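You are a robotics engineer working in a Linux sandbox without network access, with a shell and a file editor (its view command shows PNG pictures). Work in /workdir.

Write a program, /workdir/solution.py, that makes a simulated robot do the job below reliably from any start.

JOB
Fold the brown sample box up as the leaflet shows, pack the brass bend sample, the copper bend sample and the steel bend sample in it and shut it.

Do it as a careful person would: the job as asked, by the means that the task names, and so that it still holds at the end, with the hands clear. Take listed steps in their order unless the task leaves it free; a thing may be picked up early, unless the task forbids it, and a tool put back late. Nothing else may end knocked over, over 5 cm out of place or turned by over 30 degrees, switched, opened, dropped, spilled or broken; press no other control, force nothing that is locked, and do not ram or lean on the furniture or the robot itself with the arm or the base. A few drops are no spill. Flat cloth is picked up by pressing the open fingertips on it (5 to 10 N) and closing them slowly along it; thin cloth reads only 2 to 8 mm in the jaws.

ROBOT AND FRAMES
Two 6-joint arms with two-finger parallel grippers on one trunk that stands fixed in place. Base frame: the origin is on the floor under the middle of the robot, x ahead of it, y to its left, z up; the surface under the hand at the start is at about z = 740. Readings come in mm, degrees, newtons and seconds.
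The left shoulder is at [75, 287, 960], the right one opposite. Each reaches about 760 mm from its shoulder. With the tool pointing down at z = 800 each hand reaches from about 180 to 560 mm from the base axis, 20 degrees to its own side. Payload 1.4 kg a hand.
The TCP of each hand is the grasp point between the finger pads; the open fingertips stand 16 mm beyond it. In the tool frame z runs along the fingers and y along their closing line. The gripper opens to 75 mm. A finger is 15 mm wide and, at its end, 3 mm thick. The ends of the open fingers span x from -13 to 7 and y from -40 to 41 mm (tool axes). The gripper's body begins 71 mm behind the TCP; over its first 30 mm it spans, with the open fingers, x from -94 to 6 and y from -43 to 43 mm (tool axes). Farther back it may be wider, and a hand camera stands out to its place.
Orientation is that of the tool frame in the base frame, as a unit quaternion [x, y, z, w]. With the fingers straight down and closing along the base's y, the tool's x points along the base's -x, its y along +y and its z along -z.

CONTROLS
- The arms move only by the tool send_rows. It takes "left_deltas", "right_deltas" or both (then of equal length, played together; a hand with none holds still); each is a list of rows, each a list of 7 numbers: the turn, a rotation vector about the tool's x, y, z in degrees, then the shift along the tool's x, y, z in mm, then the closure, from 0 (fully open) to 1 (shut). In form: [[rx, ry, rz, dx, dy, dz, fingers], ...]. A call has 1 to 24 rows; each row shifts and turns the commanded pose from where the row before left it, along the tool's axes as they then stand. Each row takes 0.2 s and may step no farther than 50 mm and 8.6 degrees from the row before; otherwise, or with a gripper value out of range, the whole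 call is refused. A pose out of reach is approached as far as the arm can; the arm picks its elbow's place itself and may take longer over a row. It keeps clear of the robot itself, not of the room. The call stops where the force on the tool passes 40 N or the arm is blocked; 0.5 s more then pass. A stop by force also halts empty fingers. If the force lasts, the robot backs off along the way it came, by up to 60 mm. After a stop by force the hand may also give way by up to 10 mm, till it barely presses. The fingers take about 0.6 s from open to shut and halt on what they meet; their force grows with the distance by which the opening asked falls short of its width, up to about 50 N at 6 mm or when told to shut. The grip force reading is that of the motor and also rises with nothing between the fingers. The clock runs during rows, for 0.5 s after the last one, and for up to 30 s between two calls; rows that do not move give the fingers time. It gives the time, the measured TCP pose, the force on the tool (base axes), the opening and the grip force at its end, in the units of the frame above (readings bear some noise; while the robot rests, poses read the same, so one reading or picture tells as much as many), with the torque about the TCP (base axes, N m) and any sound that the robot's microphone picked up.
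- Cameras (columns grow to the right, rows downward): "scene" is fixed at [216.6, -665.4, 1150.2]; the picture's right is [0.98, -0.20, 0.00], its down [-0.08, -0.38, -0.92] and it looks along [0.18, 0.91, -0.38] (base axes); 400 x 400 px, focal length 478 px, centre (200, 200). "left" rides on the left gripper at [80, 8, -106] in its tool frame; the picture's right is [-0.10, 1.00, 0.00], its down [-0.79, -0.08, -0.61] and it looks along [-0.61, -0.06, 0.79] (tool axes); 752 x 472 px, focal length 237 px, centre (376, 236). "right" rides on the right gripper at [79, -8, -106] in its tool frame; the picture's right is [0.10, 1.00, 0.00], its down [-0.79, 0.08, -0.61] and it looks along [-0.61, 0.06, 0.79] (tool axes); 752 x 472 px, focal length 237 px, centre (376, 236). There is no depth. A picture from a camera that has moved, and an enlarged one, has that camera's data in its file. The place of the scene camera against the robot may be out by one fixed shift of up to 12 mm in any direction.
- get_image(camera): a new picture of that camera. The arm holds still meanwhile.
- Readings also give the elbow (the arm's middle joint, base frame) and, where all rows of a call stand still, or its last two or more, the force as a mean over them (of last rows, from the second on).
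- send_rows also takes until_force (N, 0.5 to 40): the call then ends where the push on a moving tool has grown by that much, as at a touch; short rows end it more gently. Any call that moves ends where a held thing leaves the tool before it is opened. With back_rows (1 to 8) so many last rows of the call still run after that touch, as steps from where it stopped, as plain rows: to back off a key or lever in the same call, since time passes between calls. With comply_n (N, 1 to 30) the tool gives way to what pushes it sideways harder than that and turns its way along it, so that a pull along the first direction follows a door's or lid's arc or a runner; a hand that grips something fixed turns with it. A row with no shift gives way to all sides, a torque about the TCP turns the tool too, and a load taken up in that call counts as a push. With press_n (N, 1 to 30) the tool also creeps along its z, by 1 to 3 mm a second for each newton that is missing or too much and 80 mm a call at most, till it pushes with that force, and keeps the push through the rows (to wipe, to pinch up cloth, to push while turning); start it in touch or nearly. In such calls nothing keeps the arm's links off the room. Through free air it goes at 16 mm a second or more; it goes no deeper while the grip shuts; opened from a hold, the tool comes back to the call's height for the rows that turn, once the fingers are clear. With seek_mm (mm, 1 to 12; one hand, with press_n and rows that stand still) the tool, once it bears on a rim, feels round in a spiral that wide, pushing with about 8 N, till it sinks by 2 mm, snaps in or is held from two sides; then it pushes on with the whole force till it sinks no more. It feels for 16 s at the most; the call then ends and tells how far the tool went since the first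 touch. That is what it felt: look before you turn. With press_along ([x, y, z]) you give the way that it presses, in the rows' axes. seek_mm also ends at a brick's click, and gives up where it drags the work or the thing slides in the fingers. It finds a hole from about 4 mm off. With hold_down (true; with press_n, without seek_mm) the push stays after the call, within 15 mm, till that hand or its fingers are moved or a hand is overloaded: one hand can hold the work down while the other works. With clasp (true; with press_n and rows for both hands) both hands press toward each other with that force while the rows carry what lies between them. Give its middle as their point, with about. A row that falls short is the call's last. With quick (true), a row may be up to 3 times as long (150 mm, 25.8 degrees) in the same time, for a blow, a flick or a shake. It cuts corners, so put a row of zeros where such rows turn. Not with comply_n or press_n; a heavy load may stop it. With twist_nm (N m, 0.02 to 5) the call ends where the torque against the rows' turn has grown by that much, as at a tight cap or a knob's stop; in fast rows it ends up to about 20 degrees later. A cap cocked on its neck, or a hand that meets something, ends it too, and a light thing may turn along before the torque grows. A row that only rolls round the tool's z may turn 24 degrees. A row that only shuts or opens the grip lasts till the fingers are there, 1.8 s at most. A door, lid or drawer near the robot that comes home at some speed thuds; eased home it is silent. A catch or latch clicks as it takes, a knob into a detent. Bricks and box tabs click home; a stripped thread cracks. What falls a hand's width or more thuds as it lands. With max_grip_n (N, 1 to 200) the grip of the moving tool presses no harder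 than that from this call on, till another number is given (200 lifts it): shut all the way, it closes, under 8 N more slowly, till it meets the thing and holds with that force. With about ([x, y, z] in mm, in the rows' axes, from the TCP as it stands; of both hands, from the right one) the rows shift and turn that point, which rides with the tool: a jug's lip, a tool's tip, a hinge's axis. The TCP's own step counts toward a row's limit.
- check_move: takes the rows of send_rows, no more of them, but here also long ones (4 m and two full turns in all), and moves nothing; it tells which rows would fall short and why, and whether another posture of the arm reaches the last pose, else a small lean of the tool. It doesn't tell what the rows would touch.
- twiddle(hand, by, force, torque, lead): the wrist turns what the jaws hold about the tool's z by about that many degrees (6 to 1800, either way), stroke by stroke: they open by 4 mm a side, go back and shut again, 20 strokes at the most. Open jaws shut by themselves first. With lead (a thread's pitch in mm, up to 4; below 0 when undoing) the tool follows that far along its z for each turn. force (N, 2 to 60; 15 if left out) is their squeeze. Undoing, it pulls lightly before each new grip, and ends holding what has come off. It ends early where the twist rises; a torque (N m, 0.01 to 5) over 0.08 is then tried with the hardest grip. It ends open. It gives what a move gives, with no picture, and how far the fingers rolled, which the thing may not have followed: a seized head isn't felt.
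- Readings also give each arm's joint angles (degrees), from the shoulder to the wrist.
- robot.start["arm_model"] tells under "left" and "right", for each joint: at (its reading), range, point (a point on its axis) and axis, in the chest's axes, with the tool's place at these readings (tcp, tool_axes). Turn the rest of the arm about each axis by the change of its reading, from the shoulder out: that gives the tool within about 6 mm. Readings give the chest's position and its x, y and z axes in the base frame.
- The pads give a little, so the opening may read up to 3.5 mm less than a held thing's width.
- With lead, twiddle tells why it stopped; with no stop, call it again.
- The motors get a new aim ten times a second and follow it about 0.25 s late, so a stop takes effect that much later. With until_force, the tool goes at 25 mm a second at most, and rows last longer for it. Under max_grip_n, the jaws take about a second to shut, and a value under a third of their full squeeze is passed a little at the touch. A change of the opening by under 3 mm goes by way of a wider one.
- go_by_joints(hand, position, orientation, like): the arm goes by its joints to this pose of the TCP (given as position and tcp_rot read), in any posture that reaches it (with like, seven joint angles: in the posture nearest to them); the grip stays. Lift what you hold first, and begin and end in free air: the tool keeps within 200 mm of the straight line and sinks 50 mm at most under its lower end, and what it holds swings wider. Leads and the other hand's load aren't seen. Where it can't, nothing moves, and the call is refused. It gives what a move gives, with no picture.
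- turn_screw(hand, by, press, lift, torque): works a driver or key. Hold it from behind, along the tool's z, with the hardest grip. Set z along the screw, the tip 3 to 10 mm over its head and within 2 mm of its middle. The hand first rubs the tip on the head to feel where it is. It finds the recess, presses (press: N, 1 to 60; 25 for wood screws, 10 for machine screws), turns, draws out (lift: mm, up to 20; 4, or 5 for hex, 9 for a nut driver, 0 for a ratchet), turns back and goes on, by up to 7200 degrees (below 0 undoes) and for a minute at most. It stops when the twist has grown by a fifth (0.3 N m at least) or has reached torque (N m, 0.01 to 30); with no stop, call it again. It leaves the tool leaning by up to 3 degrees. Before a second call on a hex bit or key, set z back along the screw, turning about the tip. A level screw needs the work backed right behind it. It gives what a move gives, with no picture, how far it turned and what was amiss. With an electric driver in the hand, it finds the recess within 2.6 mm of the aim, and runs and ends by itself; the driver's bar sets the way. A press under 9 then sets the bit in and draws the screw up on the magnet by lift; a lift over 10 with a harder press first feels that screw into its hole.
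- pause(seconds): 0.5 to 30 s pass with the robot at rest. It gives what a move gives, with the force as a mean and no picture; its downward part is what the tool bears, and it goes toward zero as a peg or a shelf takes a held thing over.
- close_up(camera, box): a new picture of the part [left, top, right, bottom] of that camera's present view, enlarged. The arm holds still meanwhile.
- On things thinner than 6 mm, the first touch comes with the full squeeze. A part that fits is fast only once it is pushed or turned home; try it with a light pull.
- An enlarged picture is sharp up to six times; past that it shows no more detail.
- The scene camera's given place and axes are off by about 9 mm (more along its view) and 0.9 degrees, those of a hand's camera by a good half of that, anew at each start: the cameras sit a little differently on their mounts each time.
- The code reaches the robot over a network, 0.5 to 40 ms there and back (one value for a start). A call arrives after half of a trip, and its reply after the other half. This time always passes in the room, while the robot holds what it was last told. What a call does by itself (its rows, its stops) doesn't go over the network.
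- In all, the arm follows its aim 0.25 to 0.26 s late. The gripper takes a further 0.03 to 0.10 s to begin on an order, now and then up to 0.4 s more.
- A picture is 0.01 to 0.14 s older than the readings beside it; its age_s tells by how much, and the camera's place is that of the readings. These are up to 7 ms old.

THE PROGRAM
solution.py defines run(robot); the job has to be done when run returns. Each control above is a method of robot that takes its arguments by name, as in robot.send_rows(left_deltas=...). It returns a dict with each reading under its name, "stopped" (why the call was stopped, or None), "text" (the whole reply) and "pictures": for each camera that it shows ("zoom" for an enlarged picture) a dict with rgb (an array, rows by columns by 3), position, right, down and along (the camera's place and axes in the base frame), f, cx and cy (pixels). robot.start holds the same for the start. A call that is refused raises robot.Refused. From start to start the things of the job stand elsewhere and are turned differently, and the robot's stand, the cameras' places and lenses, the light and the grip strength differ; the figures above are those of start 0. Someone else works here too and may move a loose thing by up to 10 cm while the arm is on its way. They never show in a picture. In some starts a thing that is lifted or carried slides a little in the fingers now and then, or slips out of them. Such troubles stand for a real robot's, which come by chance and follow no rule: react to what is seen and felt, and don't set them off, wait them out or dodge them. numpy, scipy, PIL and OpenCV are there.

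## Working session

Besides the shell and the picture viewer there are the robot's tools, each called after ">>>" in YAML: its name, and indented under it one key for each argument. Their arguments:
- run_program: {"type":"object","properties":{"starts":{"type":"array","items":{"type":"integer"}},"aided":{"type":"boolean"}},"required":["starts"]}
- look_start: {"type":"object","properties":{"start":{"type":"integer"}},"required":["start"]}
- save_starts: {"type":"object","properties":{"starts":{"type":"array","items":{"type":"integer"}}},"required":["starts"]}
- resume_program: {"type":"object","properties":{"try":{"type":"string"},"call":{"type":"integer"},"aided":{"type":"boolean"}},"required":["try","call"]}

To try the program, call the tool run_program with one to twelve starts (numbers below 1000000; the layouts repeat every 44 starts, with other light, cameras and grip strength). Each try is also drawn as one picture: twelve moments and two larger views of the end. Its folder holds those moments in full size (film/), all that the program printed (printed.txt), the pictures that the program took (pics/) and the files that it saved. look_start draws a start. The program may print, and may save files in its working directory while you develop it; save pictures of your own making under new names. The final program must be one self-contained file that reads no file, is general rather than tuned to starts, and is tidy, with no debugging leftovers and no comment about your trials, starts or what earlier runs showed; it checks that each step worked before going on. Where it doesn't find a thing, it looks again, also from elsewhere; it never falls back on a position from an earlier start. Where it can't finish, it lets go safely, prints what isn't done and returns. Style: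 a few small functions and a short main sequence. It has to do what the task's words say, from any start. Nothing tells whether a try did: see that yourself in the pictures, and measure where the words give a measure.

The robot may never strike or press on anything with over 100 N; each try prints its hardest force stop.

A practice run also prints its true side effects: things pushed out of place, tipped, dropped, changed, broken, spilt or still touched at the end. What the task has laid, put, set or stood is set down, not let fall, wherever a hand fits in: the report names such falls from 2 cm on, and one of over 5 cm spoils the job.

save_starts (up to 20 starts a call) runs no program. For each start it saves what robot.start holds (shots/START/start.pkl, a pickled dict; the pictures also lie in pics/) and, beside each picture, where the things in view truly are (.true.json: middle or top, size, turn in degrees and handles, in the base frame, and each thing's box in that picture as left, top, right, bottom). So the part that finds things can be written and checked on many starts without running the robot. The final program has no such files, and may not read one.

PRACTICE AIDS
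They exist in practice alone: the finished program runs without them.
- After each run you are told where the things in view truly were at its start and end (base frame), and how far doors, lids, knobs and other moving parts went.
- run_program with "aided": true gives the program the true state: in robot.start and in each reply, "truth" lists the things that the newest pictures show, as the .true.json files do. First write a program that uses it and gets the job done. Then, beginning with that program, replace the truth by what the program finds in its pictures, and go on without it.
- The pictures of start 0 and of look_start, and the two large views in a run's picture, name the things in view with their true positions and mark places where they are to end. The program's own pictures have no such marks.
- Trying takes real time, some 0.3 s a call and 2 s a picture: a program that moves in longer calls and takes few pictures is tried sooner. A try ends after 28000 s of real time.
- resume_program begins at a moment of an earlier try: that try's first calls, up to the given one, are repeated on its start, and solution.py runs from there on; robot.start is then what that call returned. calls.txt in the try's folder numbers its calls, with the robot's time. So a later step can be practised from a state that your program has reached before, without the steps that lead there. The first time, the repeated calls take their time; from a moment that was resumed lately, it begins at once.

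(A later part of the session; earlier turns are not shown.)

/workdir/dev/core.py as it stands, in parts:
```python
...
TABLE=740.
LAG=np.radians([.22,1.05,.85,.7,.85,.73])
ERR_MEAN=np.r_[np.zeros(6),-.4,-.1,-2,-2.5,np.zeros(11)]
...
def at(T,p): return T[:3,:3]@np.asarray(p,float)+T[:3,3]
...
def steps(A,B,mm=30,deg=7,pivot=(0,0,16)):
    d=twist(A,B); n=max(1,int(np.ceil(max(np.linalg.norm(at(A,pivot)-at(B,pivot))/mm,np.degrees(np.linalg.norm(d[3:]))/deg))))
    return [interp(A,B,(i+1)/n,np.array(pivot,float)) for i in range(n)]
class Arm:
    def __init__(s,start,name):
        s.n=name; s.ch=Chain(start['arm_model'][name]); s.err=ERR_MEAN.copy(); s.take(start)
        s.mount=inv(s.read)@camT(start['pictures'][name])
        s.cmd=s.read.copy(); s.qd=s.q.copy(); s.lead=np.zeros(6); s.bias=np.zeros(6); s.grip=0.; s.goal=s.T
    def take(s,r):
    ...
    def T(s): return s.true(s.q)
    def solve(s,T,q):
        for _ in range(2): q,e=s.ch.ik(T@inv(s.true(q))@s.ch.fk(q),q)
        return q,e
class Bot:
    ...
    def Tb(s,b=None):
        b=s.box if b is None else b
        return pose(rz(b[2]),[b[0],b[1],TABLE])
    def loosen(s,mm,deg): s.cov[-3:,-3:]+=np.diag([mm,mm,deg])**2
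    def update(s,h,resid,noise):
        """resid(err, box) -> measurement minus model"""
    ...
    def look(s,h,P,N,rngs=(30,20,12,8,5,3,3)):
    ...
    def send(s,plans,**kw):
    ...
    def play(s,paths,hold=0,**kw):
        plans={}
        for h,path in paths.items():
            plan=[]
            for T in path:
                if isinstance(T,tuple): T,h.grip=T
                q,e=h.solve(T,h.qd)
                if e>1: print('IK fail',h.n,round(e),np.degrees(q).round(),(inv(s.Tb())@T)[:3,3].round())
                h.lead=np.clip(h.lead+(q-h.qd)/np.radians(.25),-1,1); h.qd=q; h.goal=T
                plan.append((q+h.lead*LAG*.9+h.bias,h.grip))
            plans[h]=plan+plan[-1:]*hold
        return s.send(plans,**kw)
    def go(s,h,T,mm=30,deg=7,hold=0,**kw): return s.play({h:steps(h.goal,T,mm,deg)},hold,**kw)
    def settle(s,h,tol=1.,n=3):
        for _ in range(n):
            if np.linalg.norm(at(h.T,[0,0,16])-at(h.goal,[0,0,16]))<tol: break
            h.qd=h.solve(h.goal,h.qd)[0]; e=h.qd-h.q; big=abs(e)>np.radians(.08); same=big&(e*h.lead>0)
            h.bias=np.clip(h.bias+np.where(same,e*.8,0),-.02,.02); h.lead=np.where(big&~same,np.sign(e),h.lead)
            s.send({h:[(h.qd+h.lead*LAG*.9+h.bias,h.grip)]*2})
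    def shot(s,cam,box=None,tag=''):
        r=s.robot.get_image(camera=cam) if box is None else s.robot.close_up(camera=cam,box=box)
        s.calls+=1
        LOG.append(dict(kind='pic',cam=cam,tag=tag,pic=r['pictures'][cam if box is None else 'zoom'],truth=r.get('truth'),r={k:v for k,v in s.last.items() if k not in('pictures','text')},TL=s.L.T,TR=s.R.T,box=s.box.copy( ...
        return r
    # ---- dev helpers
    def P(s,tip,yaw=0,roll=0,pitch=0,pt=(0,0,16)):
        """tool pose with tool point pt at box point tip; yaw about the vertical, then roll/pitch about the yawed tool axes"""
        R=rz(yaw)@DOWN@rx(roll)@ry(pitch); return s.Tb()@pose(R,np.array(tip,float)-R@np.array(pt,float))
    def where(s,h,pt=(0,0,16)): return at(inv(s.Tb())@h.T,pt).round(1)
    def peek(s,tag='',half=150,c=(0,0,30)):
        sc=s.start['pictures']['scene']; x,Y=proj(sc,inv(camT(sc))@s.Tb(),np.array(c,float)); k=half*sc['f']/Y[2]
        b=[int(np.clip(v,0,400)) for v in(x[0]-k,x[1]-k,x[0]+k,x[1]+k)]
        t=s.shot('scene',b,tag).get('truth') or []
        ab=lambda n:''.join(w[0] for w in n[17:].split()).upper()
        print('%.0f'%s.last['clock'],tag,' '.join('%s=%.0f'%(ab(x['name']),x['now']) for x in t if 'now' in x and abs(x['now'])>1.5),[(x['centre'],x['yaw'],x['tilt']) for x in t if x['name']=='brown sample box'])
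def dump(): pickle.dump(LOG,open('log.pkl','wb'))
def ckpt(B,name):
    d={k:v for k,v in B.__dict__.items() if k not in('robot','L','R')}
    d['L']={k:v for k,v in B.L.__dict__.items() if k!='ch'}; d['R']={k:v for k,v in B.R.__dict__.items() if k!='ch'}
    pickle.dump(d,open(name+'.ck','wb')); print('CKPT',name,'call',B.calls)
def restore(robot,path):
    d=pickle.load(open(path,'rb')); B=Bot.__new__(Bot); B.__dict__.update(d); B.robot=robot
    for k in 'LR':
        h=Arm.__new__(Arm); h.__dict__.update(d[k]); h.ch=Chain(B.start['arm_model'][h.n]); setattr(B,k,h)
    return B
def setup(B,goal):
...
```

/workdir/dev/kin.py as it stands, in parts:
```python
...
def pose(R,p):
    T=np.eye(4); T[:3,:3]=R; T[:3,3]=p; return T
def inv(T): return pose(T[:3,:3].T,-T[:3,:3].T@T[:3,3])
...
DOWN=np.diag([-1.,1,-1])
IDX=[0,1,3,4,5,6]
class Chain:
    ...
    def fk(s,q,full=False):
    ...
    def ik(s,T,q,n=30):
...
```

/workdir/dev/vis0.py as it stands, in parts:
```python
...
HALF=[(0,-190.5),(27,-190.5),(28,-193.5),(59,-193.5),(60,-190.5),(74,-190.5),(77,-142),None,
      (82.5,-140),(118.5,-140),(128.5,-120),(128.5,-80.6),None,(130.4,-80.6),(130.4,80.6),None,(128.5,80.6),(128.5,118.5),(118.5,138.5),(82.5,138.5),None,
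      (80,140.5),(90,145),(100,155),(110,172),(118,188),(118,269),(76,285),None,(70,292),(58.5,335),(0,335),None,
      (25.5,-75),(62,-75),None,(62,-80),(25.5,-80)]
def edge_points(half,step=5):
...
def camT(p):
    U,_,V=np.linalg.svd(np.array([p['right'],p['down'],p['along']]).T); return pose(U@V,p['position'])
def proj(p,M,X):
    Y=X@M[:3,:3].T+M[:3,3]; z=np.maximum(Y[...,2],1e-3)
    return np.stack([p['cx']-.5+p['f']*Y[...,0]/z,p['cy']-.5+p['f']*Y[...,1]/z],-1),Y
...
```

```bash
cd /workdir; cat > /tmp/a.py <<'E'
import pickle,numpy as np
exec(open('dev/kin.py').read())
np.set_printoptions(precision=2,suppress=True,linewidth=200)
st=pickle.load(open('shots/13/start.pkl','rb'))
L=[e for e in pickle.load(open(f'runs/009_start13/log.pkl','rb')) if e['kind']=='move']
n,c='left','cmdL'
ch=Chain(st['arm_model'][n]); D=[];Tq=[];G=[]
for e in L:
    r=e['r']; T=pose(Rot.from_quat(r[n+'_tcp_rot']).as_matrix(),r[n+'_position'])
    q=ch.ik(T,np.radians(np.array(r[n+'_joint angles'])[IDX]))[0]; qc=ch.ik(e[c],q)[0]
    _,J,P,A=ch.fk(q,True); F=np.array(r.get(n+'_mean force',r[n+'_ft_force'])); M=np.array(r[n+'_wrist_torque'])
    t=-J.T@np.r_[F/1000,M]; print(np.degrees(qc-q),t,np.degrees(q).round())
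E
python3 /tmp/a.py
```

```text
[-0.23 -0.44  0.1   0.67  0.41 -0.86] [-0.04  0.23  1.11  0.79  0.1  -0.07] [ -0.   3. 108.  67.  89.  -2.]
[ 0.08  1.24 -1.49  1.2  -0.46 -1.45] [-0.11 -0.96 -1.46 -0.86  0.01 -0.07] [30. 41. 81. 55. 88. -9.]
[-0.02  1.44  0.19 -0.26 -0.34 -0.77] [ 0.03  0.48  0.37  0.06 -0.01 -0.03] [ 30.  47.  86.  44.  88. -10.]
[-0.02  1.46  0.32 -0.18 -0.38 -0.74] [ 0.07  0.59  0.42  0.07 -0.01 -0.03] [ 30.  48.  87.  42.  88. -10.]
[ 0.01  1.21  0.65 -0.87 -0.51 -0.81] [ 0.01  0.67  0.05 -0.31 -0.09 -0.07] [ 30.  49.  87.  42.  88. -10.]
[-0.02  1.84  0.86 -1.71 -0.51 -0.71] [-0.13  1.76  0.67 -0.35 -0.1  -0.05] [ 30.  49.  87.  42.  88. -10.]
[-0.01  2.55  1.01 -2.56 -0.51 -0.69] [-0.21  2.64  0.93 -0.55 -0.16 -0.06] [ 30.  49.  87.  41.  88. -10.]
[ 0.02  3.24  1.08 -3.32 -0.51 -0.65] [-0.31  3.38  1.3  -0.6  -0.21 -0.06] [ 30.  49.  87.  41.  88. -10.]
[-0.01  3.92  1.21 -4.17 -0.74 -0.65] [-0.25  4.36  1.66 -0.76 -0.24 -0.16] [ 30.  49.  87.  41.  88. -10.]
[ 0.21  2.2   1.72 -2.97 -0.76  0.73] [0.54 4.63 3.09 0.36 0.05 0.1 ] [ 30.  47.  90.  38.  88. -10.]
[ 0.67  2.45  1.78 -1.28 -0.8   1.2 ] [ 0.98  4.76  3.31  0.5  -0.05  0.12] [ 31.  46.  93.  35.  88. -10.]
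[ 1.53  2.55  2.51  1.27 -1.22  1.25] [ 1.69  4.94  3.75  0.87 -0.32  0.17] [31. 42. 98. 29. 89. -9.]
[ 1.5   4.05  1.37  0.97 -2.2   1.52] [ 2.    4.39  1.92 -0.44 -0.55  0.23] [32. 43. 96. 32. 89. -8.]
[ 1.67  4.13  1.04  0.36 -2.57  1.71] [ 1.96  4.7   1.97 -0.57 -0.48  0.23] [33. 44. 95. 33. 90. -6.]
[ 1.53  4.22  0.26 -1.34 -2.97  1.91] [ 2.04  3.97  1.08 -1.04 -0.56  0.29] [37. 46. 91. 37. 90. -3.]
[ 0.26  1.51  0.36 -0.46 -1.07  1.01] [ 1.12  2.08  0.89 -0.26 -0.47  0.14] [38. 46. 91. 37. 88. -2.]
[ 0.26  0.8   0.18  0.46 -0.96  0.98] [ 0.29  1.01  0.86  0.23 -0.13  0.05] [38. 46. 91. 37. 88. -2.]
[ 0.22  0.02  0.05  1.23 -1.04  0.94] [ 0.22  0.61  0.71  0.35 -0.1   0.05] [38. 46. 91. 37. 88. -2.]
[ 0.2  -0.61 -0.2   0.73 -0.83  0.66] [ 0.08  0.13  0.56  0.45 -0.1   0.08] [38. 46. 91. 39. 88. -2.]
[ 0.17 -1.22 -0.41  0.83 -0.84  0.64] [ 0.06 -0.03  0.65  0.62 -0.1   0.06] [38. 46. 91. 40. 88. -2.]
[ 0.19 -1.2  -0.72  0.68 -0.69  0.51] [ 0.1  -0.22  0.36  0.46 -0.14  0.06] [38. 45. 91. 41. 88. -2.]
```

```bash
cd /workdir
python3 - <<'E'
s=open('dev/core.py').read()
s=s.replace("LAG=np.radians([.22,1.05,.85,.7,.85,.73])","KP=np.array([80,80,80,10,10,10.])*1000")
s=s.replace("s.grip=0.; s.goal=s.T","s.grip=0.; s.goal=s.T; s.push=np.zeros(3); s.pt=np.array([0,0,16.])")
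s=s.replace("    def solve(s,T,q):","""    def order(s):
        F,_,P,A=s.ch.fk(s.qd,True); g=abs(np.cross(A,at(F,[-44,0,-100])-P)[:,2])/300
        lag=np.radians([.22,.35+.6*g[1],.45+.25*g[2],.65,.6,.6])
        return s.qd+s.lead*lag+s.bias+np.cross(A,at(F,s.pt)-P)@s.push/KP
    def solve(s,T,q):""")
s=s.replace("plan.append((q+h.lead*LAG*.9+h.bias,h.grip))","plan.append((h.order(),h.grip))")
s=s.replace("s.send({h:[(h.qd+h.lead*LAG*.9+h.bias,h.grip)]*2})","s.send({h:[(h.order(),h.grip)]*2})")
s=s.replace("if isinstance(T,tuple): T,h.grip=T","if isinstance(T,tuple): T,o=T; h.__dict__.update(o)")
s=s.replace("h=Arm.__new__(Arm); h.__dict__","h=Arm.__new__(Arm); h.push=np.zeros(3); h.pt=np.array([0,0,16.]); h.__dict__")
s=s.replace("    # ---- dev helpers","""    def press(s,h,F,n=3,hold=1):
        F=s.Tb()[:3,:3]@np.array(F,float)
        return s.play({h:[(h.goal,dict(push=h.push+(F-h.push)*(i+1)/n)) for i in range(n)]},hold)
    # ---- dev helpers
    def rep(s,h,t=''): print(t,h.n[0],s.where(h,h.pt),'goal',at(inv(s.Tb())@h.goal,h.pt).round(),'F',h.F,'dq',np.degrees(h.ch.ik(h.cmd,h.q)[0]-h.q))""")
open('dev/core.py','w').write(s)
E
cat > dev/e5.py <<'E'
def run(robot):
    np.set_printoptions(precision=1,suppress=True,linewidth=200)
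    B=restore(robot,'/workdir/runs/008_start13/setup.ck'); L,R=B.L,B.R; P,N,_=edge_points(HALF)
    try:
        B.play({R:steps(R.goal,pose(DOWN,[300,-300,950]))})
        h=L; H=lambda z,u=0,v=0:B.P((u,v,z),-60)
        B.go(h,H(80)); B.go(h,H(15),hold=2); B.settle(h); B.go(h,H(2),mm=5); B.press(h,(0,0,-14)); B.rep(h,'pressed')
        B.box=np.array([400,20,0.]); B.go(h,H(2),mm=10,deg=2,hold=2); B.rep(h,'dragged'); B.settle(h,2); B.rep(h,'settled')
        h.bias[:]=0; B.press(h,(0,0,0)); B.go(h,H(30),mm=10); B.loosen(15,5); B.go(L,B.P((-10,0,110),-20),hold=2); B.look(L,P,N); B.peek('dragged')
        B.play({L:steps(L.goal,pose(DOWN,[300,300,950]))})
        h=R; h.grip=1; h.pt=np.array([6,0,16.]); H=lambda z:B.P((50,-40,z),80,0,-20,h.pt)
        B.go(h,H(80)); B.go(h,H(15),hold=1); B.settle(h); B.go(h,H(3),mm=5); B.press(h,(0,0,-12)); B.rep(h,'hold')
        h=L; h.pt=np.array([0,-37.5,16]); sp=lambda u,z,roll:B.P((u,30,z),-90,roll,0,h.pt)
        B.go(L,sp(-140,80,-20)); B.go(L,sp(-140,12,-20),hold=1); B.settle(L); B.rep(L,'above')
        B.go(L,sp(-140,0,-20),mm=4); B.press(L,(0,0,-2)); B.rep(L,'table')
        B.go(L,sp(-131,0,-20),mm=3); B.press(L,(3,0,-1)); B.rep(L,'edge'); B.peek('pushed'); ckpt(B,'pushed')
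        B.press(L,(3,0,0),1,0)
        for a in(5,10,15,20,30):
            r=52; B.go(L,sp(-79-r*np.cos(np.radians(a)),r*np.sin(np.radians(a)),-20),mm=2,hold=1); B.rep(L,a); B.peek('a%d'%a)
    finally: dump()
E
sh dev/mk e5
```

```text
(no output)
```

>>> resume_program:
  try: "008_start13"
  call: 28
  aided: true

```text
start 13: the program ran to its end; ended at 94 s after 46 calls; force stops 0; side effects: sample box is still touched; picture: runs/010_start13/film.png
truly, at the start (base frame, mm): brown sample box middle [410.0, 108.0, 742.0], turned -9.0 degrees; brass bend sample middle [328.0, -221.0, 749.0], turned 119.0 degrees; brown sample box inside top [411.0, 110.0, 743.0], turned -9.0 degrees; copper bend sample middle [410.0, -242.0, 749.0], turned 131.0 degrees; steel bend sample middle [470.0, -155.0, 749.0], turned -16.0 degrees; brown sample box left front ear middle [289.0, 16.0, 742.0], turned to 0.0 degrees (shut 90.0, open 0.0); brown sample box left side middle [307.0, 125.0, 742.0], turned to -0.0 degrees (shut 90.0, open 0.0); brown sample box front wall middle [393.0, 0.0, 742.0], turned to 0.0 degrees (shut 90.0, open 0.0); brown sample box wall top middle [388.0, -29.0, 742.0], turned to 0.0 degrees (shut 90.0, open 0.0); brown sample box inner wall middle [383.0, -57.0, 742.0], turned to 0.0 degrees (shut 90.0, open 0.0); brown sample box left back ear middle [325.0, 233.0, 742.0], turned to -0.0 degrees (shut 90.0, open 0.0); brown sample box back wall middle [428.0, 216.0, 742.0], turned to -0.1 degrees (shut 90.0, open 0.0); brown sample box right front ear middle [496.0, -17.0, 742.0], turned to 0.0 degrees (shut 90.0, open 0.0); brown sample box right side middle [514.0, 91.0, 742.0], turned to -0.0 degrees (shut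 90.0, open 0.0); brown sample box left lid wing middle [353.0, 338.0, 741.0], turned to 0.0 degrees (shut 90.0, open 0.0); brown sample box right back ear middle [531.0, 199.0, 742.0], turned to -0.0 degrees (shut 90.0, open 0.0)
truly, at the end (base frame, mm): brown sample box middle [404.0, 51.0, 741.0], turned -9.0 degrees; brass bend sample middle [328.0, -221.0, 749.0], turned 119.0 degrees; brown sample box inside top [405.0, 53.0, 743.0], turned -9.0 degrees; copper bend sample middle [410.0, -242.0, 749.0], turned 131.0 degrees; steel bend sample middle [472.0, -156.0, 749.0], turned -15.0 degrees; brown sample box left side middle [301.0, 67.0, 742.0], turned to 0.2 degrees (shut 90.0, open 0.0); brown sample box right side middle [508.0, 35.0, 742.0], turned to 0.2 degrees (shut 90.0, open 0.0); brown sample box front wall middle [388.0, -58.0, 742.0], turned to 0.1 degrees (shut 90.0, open 0.0); brown sample box right front ear middle [491.0, -74.0, 742.0], turned to 0.1 degrees (shut 90.0, open 0.0); brown sample box left back ear middle [318.0, 175.0, 742.0], turned to 0.1 degrees (shut 90.0, open 0.0); brown sample box wall top middle [383.0, -86.0, 742.0], turned to 0.0 degrees (shut 90.0, open 0.0); brown sample box back wall middle [421.0, 159.0, 741.0], turned to 0.0 degrees (shut 90.0, open 0.0); brown sample box inner wall middle [379.0, -114.0, 742.0], turned to 0.0 degrees (shut 90.0, open 0.0); brown sample box left front ear middle [284.0, -42.0, 742.0], turned to 0.2 degrees (shut 90.0, open 0.0); brown sample box right back ear middle [524.0, 143.0, 742.0], turned to 0.3 degrees (shut 90.0, open 0.0); brown sample box left lid wing middle [344.0, 280.0, 742.0], turned to 0.1 degrees (shut 90.0, open 0.0)
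truly, parts that move: brown sample box left front ear turns from 90 (shut) to 0 (open) degrees: 0 at the start, 0 to 0.2 on the way, 0.2 at the end; brown sample box left side turns from 90 (shut) to 0 (open) degrees: -0 at the start, -0 to 0.3 on the way, 0.2 at the end; brown sample box front wall turns from 90 (shut) to 0 (open) degrees: 0 at the start, 0 to 0.2 on the way, 0.1 at the end; brown sample box wall top turns from 90 (shut) to 0 (open) degrees: 0 at the start, 0 to 0 on the way, 0 at the end; brown sample box inner wall turns from 90 (shut) to 0 (open) degrees: 0 at the start, 0 to 0 on the way, 0 at the end; brown sample box left back ear turns from 90 (shut) to 0 (open) degrees: -0 at the start, -0 to 0.1 on the way, 0.1 at the end; brown sample box back wall turns from 90 (shut) to 0 (open) degrees: -0.1 at the start, -0.1 to 0 on the way, 0 at the end; brown sample box right front ear turns from 90 (shut) to 0 (open) degrees: 0 at the start, 0 to 0.1 on the way, 0.1 at the end
pressed l [-0.1  0.2 -1. ] goal [-0.  0.  2.] F [-1.2 -0.4 15.7] dq [ 0.   4.8  2.1 -2.2 -1.3  0.3]
dragged l [-12.7  51.    0.7] goal [-0.  0.  2.] F [-0.3  8.4 15.4] dq [ 1.9  4.6  0.1 -9.4 -5.1  3.4]
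settled l [-15.5  22.4   2.1] goal [-0.  0.  2.] F [0.8 2.7 9.1] dq [ 0.8  1.6 -0.3 -9.1 -4.8 -0.1]
look left 152 154 tcp innov [  9.1 -33.3  -1.4] z 3.1 box [395.   52.5  -8.1]
61 dragged  [([404.0, 51.0, 741.0], -9.0, 0)]
hold r [ 49.7 -40.2  -1.3] goal [ 50. -40.   3.] F [ 1.7 -0.2 11.9] dq [-0.1  5.   2.7  2.5  0.5 -0.4]
above l [-140.6   31.8   10.7] goal [-140.   30.   12.] F [-0.5  1.  -1.9] dq [-0.1 -1.5 -0.6  0.6  0.7 -0.2]
table l [-139.6   31.2   -0.8] goal [-140.   30.   -0.] F [ 0.8 -0.9  4.5] dq [0.  1.1 0.5 0.1 0.2 0.1]
edge l [-126.8   28.9    0.8] goal [-131.   30.   -0.] F [-3.1  1.9  1.7] dq [-0.3  0.5 -0.9 -2.5  1.5 -1.1]
86 pushed  [([404.0, 51.0, 741.0], -9.0, 0)]
CKPT pushed call 63
5 l [-117.7   25.     8.4] goal [-131.   30.    5.] F [-0.4 -0.7 -2.6] dq [-0.1 -1.4 -0.5 -0.7  1.  -0.7]
88 a5  [([404.0, 51.0, 741.0], -9.0, 0)]
10 l [-114.7   22.5   13.7] goal [-130.   30.    9.] F [-0.8  0.5 -1.6] dq [-0.2 -1.3 -0.6  0.2  0.7 -0.7]
90 a10  [([404.0, 51.0, 741.0], -9.0, 0)]
15 l [-112.5   21.4   18.2] goal [-129.   30.   13.] F [-0.1  0.8 -1.5] dq [-0.3 -1.3 -0.7  0.7  0.5 -0.8]
91 a15  [([404.0, 51.0, 741.0], -9.0, 0)]
20 l [-111.9   21.5   21.6] goal [-128.   30.   18.] F [-0.4 -0.1 -2.2] dq [-0.4 -1.5 -0.7  0.7  0.4 -0.9]
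93 a20  [([404.0, 51.0, 741.0], -9.0, 0)]
30 l [-107.5   21.5   29.6] goal [-124.   30.   26.] F [-0.8 -0.6 -2.1] dq [-0.4 -1.5 -0.7  0.9  0.  -1.1]
94 a30  [([404.0, 51.0, 741.0], -9.0, 0)]
```

```bash
cd /workdir; cat > dev/mont.py <<'E'
import sys,pickle,cv2,numpy as np
def mont(imgs,cols=4,w=500,out='/tmp/m.png',labels=None,h=None):
    h=h or int(w*max(min(1,im.shape[0]/im.shape[1]) for im in imgs)); rows=(len(imgs)+cols-1)//cols
    W=np.zeros((rows*h,cols*w,3),np.uint8)
    for i,im in enumerate(imgs):
        im=np.asarray(im); k=min(w/im.shape[1],h/im.shape[0]); t=cv2.resize(im,None,fx=k,fy=k,interpolation=cv2.INTER_AREA)[:h,:w].copy()
        cv2.putText(t,str(i if labels is None else labels[i]),(4,16),0,0.55,(255,255,0),1,cv2.LINE_AA)
        W[i//cols*h:i//cols*h+t.shape[0],i%cols*w:i%cols*w+t.shape[1]]=t
    cv2.imwrite(out,W[...,::-1])
if __name__=='__main__':
    import glob
    d=sorted(glob.glob('/workdir/runs/'+sys.argv[1]+'*'))[-1] if sys.argv[1]!='-' else sorted(glob.glob('/workdir/runs/*'))[-1]
    L=pickle.load(open(d+'/log.pkl','rb')); P=[e for e in L if e['kind']=='pic']
    a=sys.argv[2:]; P=list(enumerate(P))
    if a and a[0]: P=[P[i] for i in eval('np.r_['+a[0]+']') if i<len(P)]
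    cols=int(a[1]) if len(a)>1 else 4; w=int(a[2]) if len(a)>2 else 1500//cols
    mont([e['pic']['rgb'] for i,e in P],cols=cols,w=w,labels=['%d %s'%(i,e['tag']) for i,e in P])
E
python3 dev/mont.py 010 '2,3,7' 3
```

```text
(no output)
```

View /tmp/m.png

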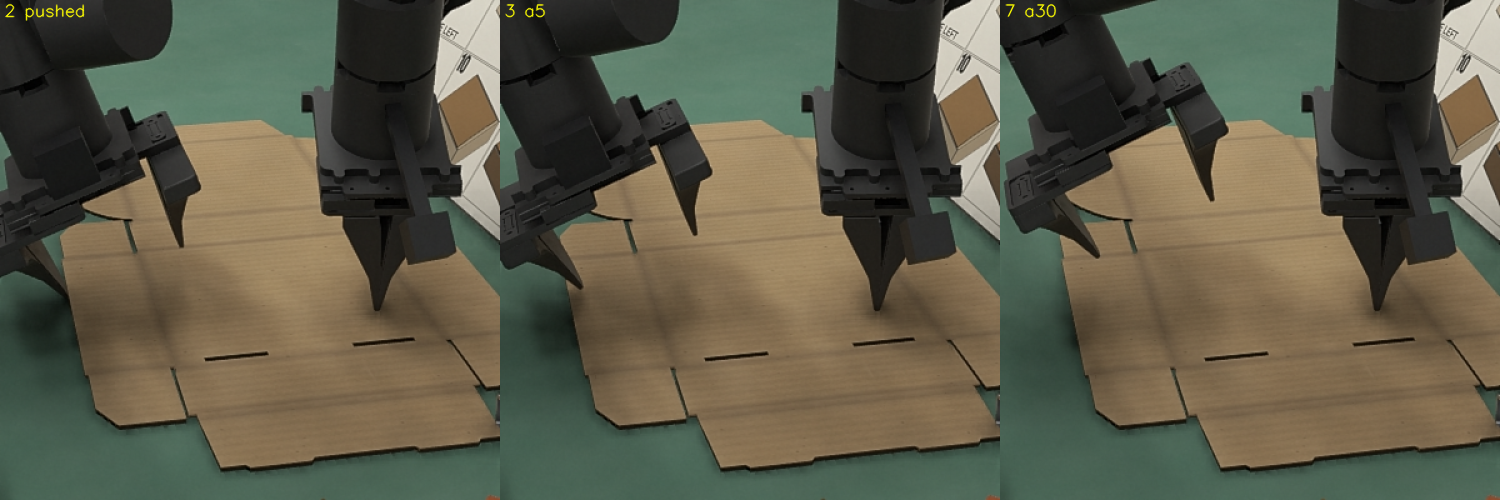

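```bash
cd /workdir; python3 - <<'E'
s=open('dev/core.py').read()
i=s.index("    def rep(s,h"); j=s.index("\n",i)
s=s[:i]+"""    def ang(s,t=None):
        ab=lambda n:''.join(w[0] for w in n[17:].split()).upper()
        return ' '.join('%s=%.0f'%(ab(x['name']),x['now']) for x in t or s.last.get('truth') or [] if 'now' in x and abs(x['now'])>.7)
    def rep(s,h,t=''): print(t,h.n[0],s.where(h,h.pt),'F',h.F.round(),s.ang())"""+s[j:]
open('dev/core.py','w').write(s)
E
cat > dev/e6.py <<'E'
def run(robot):
    np.set_printoptions(precision=1,suppress=True,linewidth=200)
    B=restore(robot,'/workdir/runs/010_start13/pushed.ck'); L,R=B.L,B.R; P,N,_=edge_points(HALF)
    try:
        B.press(R,(0,0,-16))
        for roll in(-20,-35,-5):
            sp=lambda u,z:B.P((u,30,z),-90,roll,0,L.pt)
            B.press(L,(0,0,0)); B.go(L,sp(-142,14),hold=1);  B.go(L,sp(-138,0),mm=4); B.press(L,(0,0,-4)); B.rep(L,'table')
            B.go(L,sp(-130,0),mm=3); B.press(L,(7,0,-4),5); B.rep(L,'edge')
            B.shot('left',[250,200,500,400],'r%d'%roll)
            for f in(-1,1,2,3,4,5,6,7,8):
                B.press(L,(7,0,f),2); B.rep(L,f)
                if B.where(L,L.pt)[2]>6: break
            if 'LS' in B.ang(): ckpt(B,'up'); break
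        B.peek()
    finally: dump()
E
sh dev/mk e6
```

```text
(no output)
```

>>> resume_program:
  try: "010_start13"
  call: 63
  aided: true

```text
start 13: the program ran to its end; ended at 106 s after 18 calls; force stops 0; side effects: sample box is still touched; sample box left side is still touched; picture: runs/011_start13/film.png
truly, at the start (base frame, mm): brown sample box middle [410.0, 108.0, 742.0], turned -9.0 degrees; brass bend sample middle [328.0, -221.0, 749.0], turned 119.0 degrees; brown sample box inside top [411.0, 110.0, 743.0], turned -9.0 degrees; copper bend sample middle [410.0, -242.0, 749.0], turned 131.0 degrees; steel bend sample middle [470.0, -155.0, 749.0], turned -16.0 degrees; brown sample box left front ear middle [289.0, 16.0, 742.0], turned to 0.0 degrees (shut 90.0, open 0.0); brown sample box left side middle [307.0, 125.0, 742.0], turned to -0.0 degrees (shut 90.0, open 0.0); brown sample box front wall middle [393.0, 0.0, 742.0], turned to 0.0 degrees (shut 90.0, open 0.0); brown sample box wall top middle [388.0, -29.0, 742.0], turned to 0.0 degrees (shut 90.0, open 0.0); brown sample box inner wall middle [383.0, -57.0, 742.0], turned to 0.0 degrees (shut 90.0, open 0.0); brown sample box left back ear middle [325.0, 233.0, 742.0], turned to -0.0 degrees (shut 90.0, open 0.0); brown sample box back wall middle [428.0, 216.0, 742.0], turned to -0.1 degrees (shut 90.0, open 0.0); brown sample box right front ear middle [496.0, -17.0, 742.0], turned to 0.0 degrees (shut 90.0, open 0.0); brown sample box right side middle [514.0, 91.0, 742.0], turned to -0.0 degrees (shut 90.0, open 0.0); brown sample box left lid wing middle [353.0, 338.0, 741.0], turned to 0.0 degrees (shut 90.0, open 0.0); brown sample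 box right back ear middle [531.0, 199.0, 742.0], turned to -0.0 degrees (shut 90.0, open 0.0)
truly, at the end (base frame, mm): brown sample box middle [408.0, 52.0, 741.0], turned -10.0 degrees; brass bend sample middle [328.0, -221.0, 749.0], turned 119.0 degrees; brown sample box inside top [408.0, 53.0, 743.0], turned -10.0 degrees; copper bend sample middle [410.0, -242.0, 749.0], turned 131.0 degrees; steel bend sample middle [472.0, -156.0, 749.0], turned -15.0 degrees; brown sample box left side middle [305.0, 70.0, 742.0], turned to 1.9 degrees (shut 90.0, open 0.0); brown sample box right side middle [511.0, 33.0, 742.0], turned to 0.2 degrees (shut 90.0, open 0.0); brown sample box left back ear middle [325.0, 178.0, 742.0], turned to 0.1 degrees (shut 90.0, open 0.0); brown sample box front wall middle [389.0, -57.0, 742.0], turned to 0.1 degrees (shut 90.0, open 0.0); brown sample box right front ear middle [491.0, -75.0, 742.0], turned to 0.1 degrees (shut 90.0, open 0.0); brown sample box wall top middle [383.0, -85.0, 742.0], turned to 0.0 degrees (shut 90.0, open 0.0); brown sample box back wall middle [428.0, 160.0, 741.0], turned to 0.0 degrees (shut 90.0, open 0.0); brown sample box inner wall middle [378.0, -113.0, 742.0], turned to 0.0 degrees (shut 90.0, open 0.0); brown sample box left front ear middle [286.0, -38.0, 742.0], turned to 0.2 degrees (shut 90.0, open 0.0); brown sample box right back ear middle [530.0, 140.0, 742.0], turned to 0.3 degrees (shut 90.0, open 0.0); brown sample box left lid wing middle [354.0, 282.0, 742.0], turned to 0.1 degrees (shut 90.0, open 0.0)
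truly, parts that move: brown sample box left front ear turns from 90 (shut) to 0 (open) degrees: 0 at the start, 0 to 0.2 on the way, 0.2 at the end; brown sample box left side turns from 90 (shut) to 0 (open) degrees: -0 at the start, -0 to 1.9 on the way, 1.9 at the end; brown sample box front wall turns from 90 (shut) to 0 (open) degrees: 0 at the start, 0 to 0.2 on the way, 0.1 at the end; brown sample box wall top turns from 90 (shut) to 0 (open) degrees: 0 at the start, 0 to 0 on the way, 0 at the end; brown sample box inner wall turns from 90 (shut) to 0 (open) degrees: 0 at the start, 0 to 0 on the way, 0 at the end; brown sample box left back ear turns from 90 (shut) to 0 (open) degrees: -0 at the start, -0 to 0.1 on the way, 0.1 at the end; brown sample box back wall turns from 90 (shut) to 0 (open) degrees: -0.1 at the start, -0.1 to 0 on the way, 0 at the end; brown sample box right front ear turns from 90 (shut) to 0 (open) degrees: 0 at the start, 0 to 0.1 on the way, 0.1 at the end
table l [-139.3   30.5   -1.1] F [-1.  0.  5.] 
edge l [-125.2   29.3   -0.2] F [-6.  4.  3.] 
-1 l [-124.6   29.3    0.6] F [-5.  3.  1.] 
1 l [-124.3   29.5    0.8] F [-7.  2. -0.] 
2 l [-124.1   29.7    1.1] F [-7.  3. -0.] 
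3 l [-123.8   30.1    1. ] F [-7.  3. -0.] 
4 l [-123.6   30.4    1.3] F [-6.  3. -1.] 
5 l [-122.5   31.2    1.7] F [-7.  3. -2.] LS=1
6 l [-121.3   32.3    2. ] F [-7.  3. -2.] LS=1
7 l [-120.8   32.9    2.6] F [-6.  3. -2.] LS=2
8 l [-120.2   33.3    2.9] F [-6.  3. -2.] LS=2
CKPT up call 80
106  LS=2 [([408.0, 52.0, 741.0], -10.0, 0)]
```

```bash
cd /workdir; cat > dev/e6.py <<'E'
def run(robot):
    np.set_printoptions(precision=1,suppress=True,linewidth=200)
    B=restore(robot,'/workdir/runs/011_start13/up.ck'); L,R=B.L,B.R; P,N,_=edge_points(HALF)
    try:
        sp=lambda u,z,roll=-20:B.P((u,30,z),-90,roll,0,L.pt)
        for z in(2,4,6,8,10,13,16,20,25):
            B.go(L,sp(-130,z),mm=1,hold=1); B.rep(L,z)
            if z in(6,16): B.peek(str(z),60,(-110,30,10))
            if 'LS' not in B.ang(): break
        ckpt(B,'up')
        B.peek()
    finally: dump()
E
sh dev/mk e6
```

```text
(no output)
```

>>> resume_program:
  try: "011_start13"
  call: 80
  aided: true

```text
start 13: the program ran to its end; ended at 118 s after 12 calls; force stops 0; side effects: sample box is still touched; picture: runs/012_start13/film.png
truly, at the start (base frame, mm): brown sample box middle [410.0, 108.0, 742.0], turned -9.0 degrees; brass bend sample middle [328.0, -221.0, 749.0], turned 119.0 degrees; brown sample box inside top [411.0, 110.0, 743.0], turned -9.0 degrees; copper bend sample middle [410.0, -242.0, 749.0], turned 131.0 degrees; steel bend sample middle [470.0, -155.0, 749.0], turned -16.0 degrees; brown sample box left front ear middle [289.0, 16.0, 742.0], turned to 0.0 degrees (shut 90.0, open 0.0); brown sample box left side middle [307.0, 125.0, 742.0], turned to -0.0 degrees (shut 90.0, open 0.0); brown sample box front wall middle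 [393.0, 0.0, 742.0], turned to 0.0 degrees (shut 90.0, open 0.0); brown sample box wall top middle [388.0, -29.0, 742.0], turned to 0.0 degrees (shut 90.0, open 0.0); brown sample box inner wall middle [383.0, -57.0, 742.0], turned to 0.0 degrees (shut 90.0, open 0.0); brown sample box left back ear middle [325.0, 233.0, 742.0], turned to -0.0 degrees (shut 90.0, open 0.0); brown sample box back wall middle [428.0, 216.0, 742.0], turned to -0.1 degrees (shut 90.0, open 0.0); brown sample box right front ear middle [496.0, -17.0, 742.0], turned to 0.0 degrees (shut 90.0, open 0.0); brown sample box right side middle [514.0, 91.0, 742.0], turned to -0.0 degrees (shut 90.0, open 0.0); brown sample box left lid wing middle [353.0, 338.0, 741.0], turned to 0.0 degrees (shut 90.0, open 0.0); brown sample box right back ear middle [531.0, 199.0, 742.0], turned to -0.0 degrees (shut 90.0, open 0.0)
truly, at the end (base frame, mm): brown sample box middle [409.0, 52.0, 741.0], turned -10.0 degrees; brass bend sample middle [328.0, -221.0, 749.0], turned 119.0 degrees; brown sample box inside top [409.0, 53.0, 743.0], turned -10.0 degrees; copper bend sample middle [410.0, -242.0, 749.0], turned 131.0 degrees; steel bend sample middle [472.0, -156.0, 749.0], turned -15.0 degrees; brown sample box right side middle [512.0, 33.0, 742.0], turned to 0.2 degrees (shut 90.0, open 0.0); brown sample box front wall middle [389.0, -56.0, 742.0], turned to 0.1 degrees (shut 90.0, open 0.0); brown sample box right front ear middle [491.0, -76.0, 742.0], turned to 0.1 degrees (shut 90.0, open 0.0); brown sample box left side middle [306.0, 71.0, 742.0], turned to 1.0 degrees (shut 90.0, open 0.0); brown sample box wall top middle [383.0, -85.0, 742.0], turned to 0.0 degrees (shut 90.0, open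 0.0); brown sample box inner wall middle [378.0, -113.0, 742.0], turned to -0.0 degrees (shut 90.0, open 0.0); brown sample box left back ear middle [326.0, 178.0, 742.0], turned to 0.0 degrees (shut 90.0, open 0.0); brown sample box back wall middle [429.0, 160.0, 741.0], turned to 0.0 degrees (shut 90.0, open 0.0); brown sample box left front ear middle [286.0, -37.0, 742.0], turned to 0.1 degrees (shut 90.0, open 0.0); brown sample box right back ear middle [531.0, 140.0, 742.0], turned to 0.3 degrees (shut 90.0, open 0.0); brown sample box left lid wing middle [356.0, 283.0, 742.0], turned to 0.1 degrees (shut 90.0, open 0.0)
truly, parts that move: brown sample box left front ear turns from 90 (shut) to 0 (open) degrees: 0 at the start, 0 to 0.2 on the way, 0.1 at the end; brown sample box left side turns from 90 (shut) to 0 (open) degrees: -0 at the start, -0 to 1.8 on the way, 1 at the end; brown sample box front wall turns from 90 (shut) to 0 (open) degrees: 0 at the start, 0 to 0.1 on the way, 0.1 at the end; brown sample box wall top turns from 90 (shut) to 0 (open) degrees: 0 at the start, 0 to 0 on the way, 0 at the end; brown sample box inner wall turns from 90 (shut) to 0 (open) degrees: 0 at the start, 0 to 0 on the way, -0 at the end; brown sample box left back ear turns from 90 (shut) to 0 (open) degrees: -0 at the start, -0 to 0.1 on the way, 0 at the end; brown sample box back wall turns from 90 (shut) to 0 (open) degrees: -0.1 at the start, -0.1 to 0 on the way, 0 at the end; brown sample box right front ear turns from 90 (shut) to 0 (open) degrees: 0 at the start, 0 to 0.1 on the way, 0.1 at the end
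2 l [-74.4   6.4  33.1] F [ 1. -0. -1.] LS=1
4 l [-73.5   7.   34.4] F [-0.  0. -2.] LS=1
6 l [-73.2   6.5  35.8] F [ 1.  0. -2.] LS=1
110 6  [([409.0, 52.0, 741.0], -10.0, 0)]
8 l [-73.1   6.4  38.6] F [-0. -0. -2.] LS=1
10 l [-72.7   6.6  40.4] F [-0. -1. -2.] LS=1
13 l [-73.    6.8  43.5] F [-1. -1. -2.] LS=1
16 l [-73.3   7.2  46.5] F [-0.  0. -2.] LS=1
115 16  [([409.0, 52.0, 741.0], -10.0, 0)]
20 l [-73.3   6.9  50.3] F [-0. -0. -1.] LS=1
25 l [-73.2   7.2  56.5] F [-1.  0. -2.] LS=1
CKPT up call 91
118   [([409.0, 52.0, 741.0], -10.0, 0)]
```

```bash
cd /workdir; cat > dev/top.py <<'E'
import sys,pickle,json,numpy as np,cv2
exec(open('/workdir/dev/kin.py').read()); exec(open('/workdir/dev/vis0.py').read()); exec(open('/workdir/dev/mont.py').read().split("if __name__")[0])
def top(p,x0=50,x1=800,y0=-450,y1=550,k=2.,z=741):
    X,Y=np.meshgrid(np.arange(x1,x0,-k),np.arange(y1,y0,-k),indexing='ij'); x,c=proj(p,inv(camT(p)),np.stack([X,Y,X*0+z],-1))
    x=x.astype(np.float32); x[c[...,2]<10]=-9
    return cv2.remap(p['rgb'],x[...,0],x[...,1],cv2.INTER_LINEAR)
if __name__=='__main__':
    I=[];S=[int(a) for a in sys.argv[1:]]
    for s in S:
        st=pickle.load(open(f'/workdir/shots/{s}/start.pkl','rb')); o=None
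        for c in('left','right','scene'):
            t=top(st['pictures'][c]); bad=t.max(2)<45
            if o is None: o=t
            else: m=(o.max(2)<45)&~bad; o[m]=t[m]
        for x in range(100,800,100): cv2.line(o,(0,(800-x)//2),(8,(800-x)//2),(255,255,0))
        for y in range(-400,501,100): cv2.line(o,((550-y)//2,375),((550-y)//2,367 if y else 355),(255,255,0))
        I.append(o)
    mont(I,cols=min(4,len(S)),w=400 if len(S)>3 else 500,labels=S)
E
python3 dev/top.py 0 1 2 3 4 5 6 7 8 9 10 11 12 13 14 15 16 17 18 19
```

```text
(no output)
```

View /tmp/m.png

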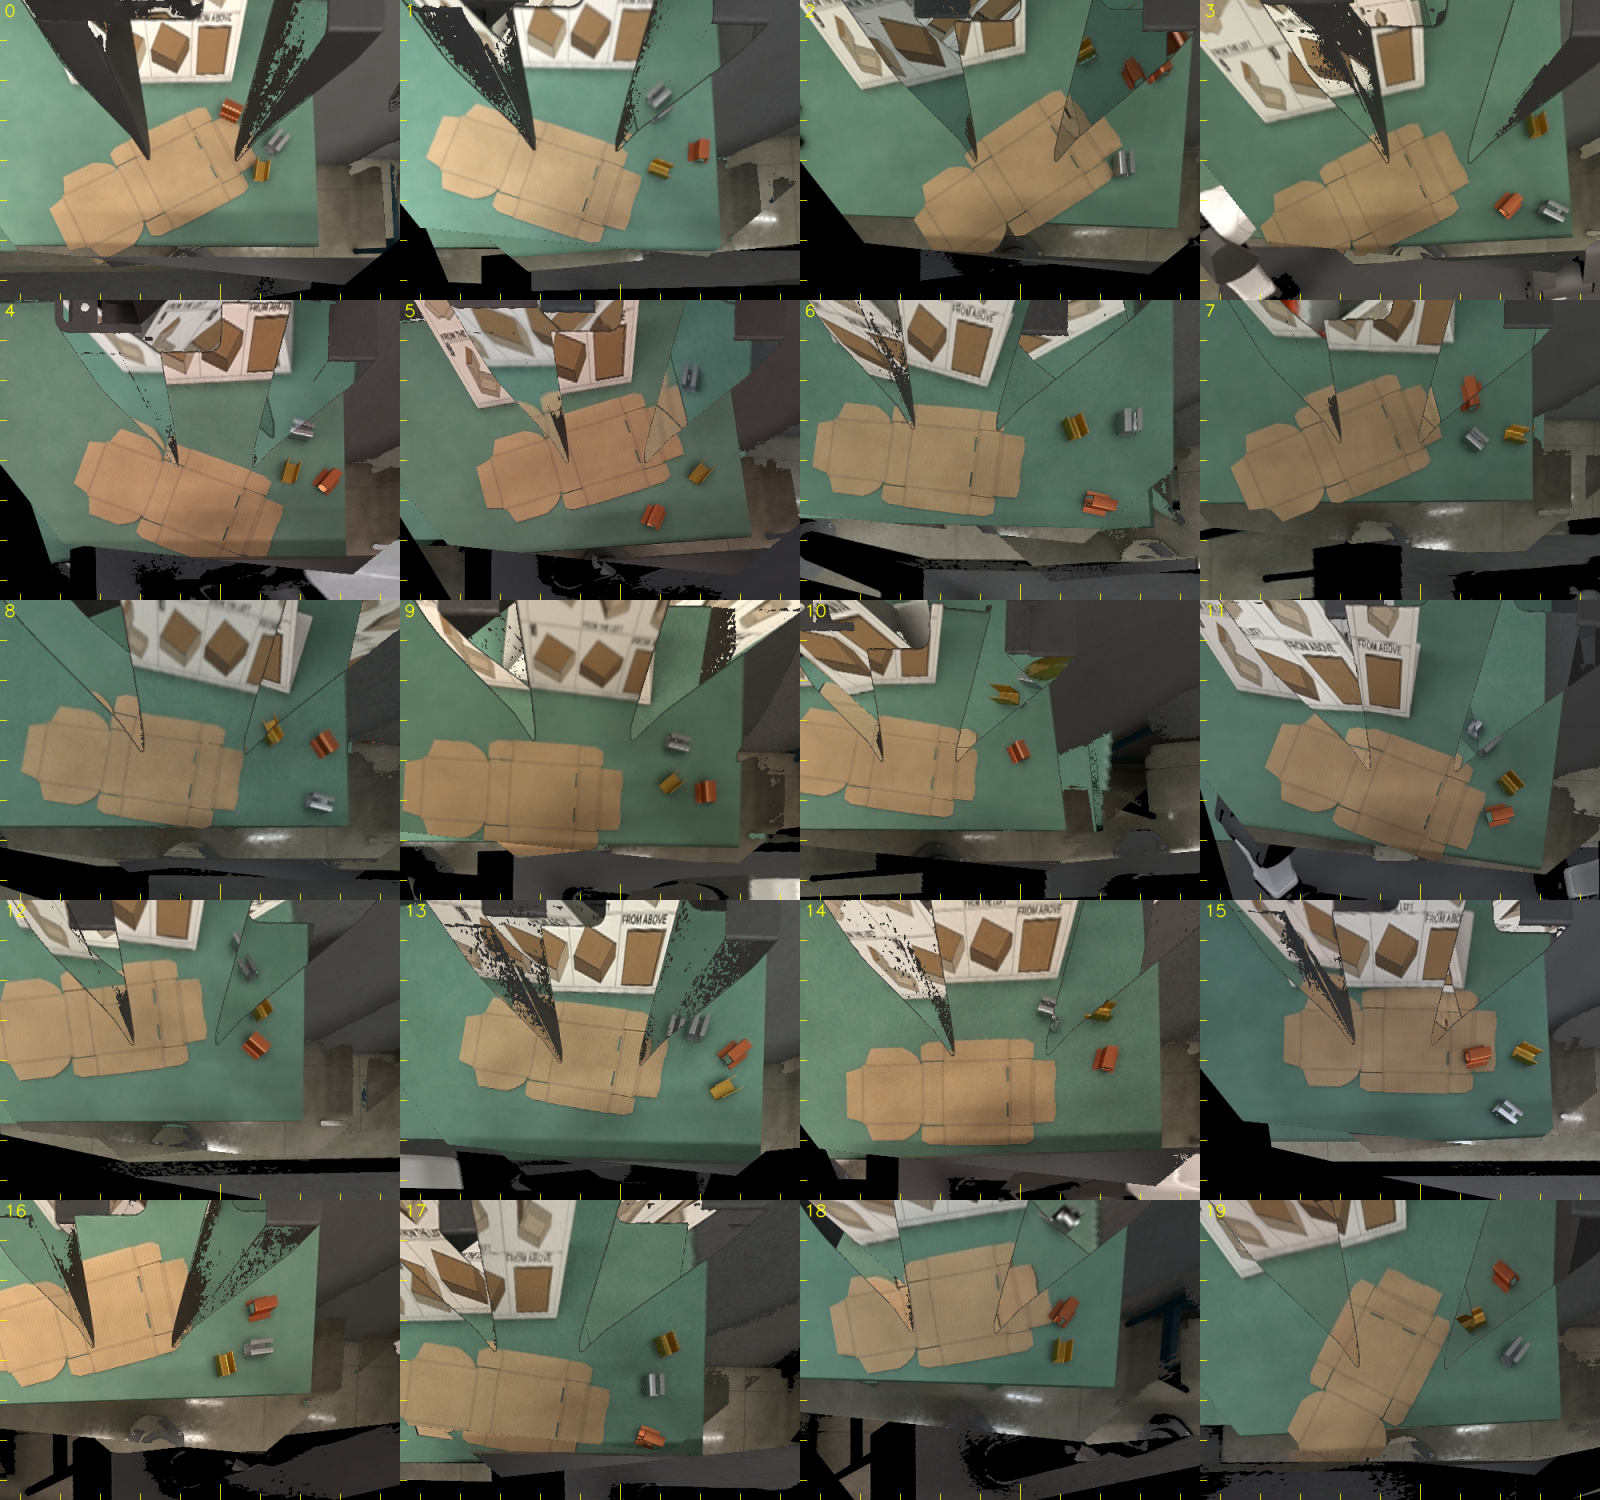

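```bash
cd /workdir
sed -i "s/'%s=%.0f'%(ab(x\['name'\]),x\['now'\]) for x in t or/('%s=%.1f' if abs(x['now'])<10 else '%s=%.0f')%(ab(x['name']),x['now']) for x in t or/" dev/core.py
cat > dev/e6.py <<'E'
def run(robot):
    np.set_printoptions(precision=1,suppress=True,linewidth=200)
    B=restore(robot,'/workdir/runs/011_start13/up.ck'); L,R=B.L,B.R; P,N,_=edge_points(HALF)
    try:
        B.peek('0',40,(-120,30,10)); B.shot('left',[230,230,380,330])
        for f in np.arange(8,16,.4):
            B.press(L,(7,0,f),2); B.rep(L,round(f,1))
            if B.where(L,L.pt)[0]>-105: break
        ckpt(B,'up')
        B.peek()
    finally: dump()
E
sh dev/mk e6
```

```text
(no output)
```

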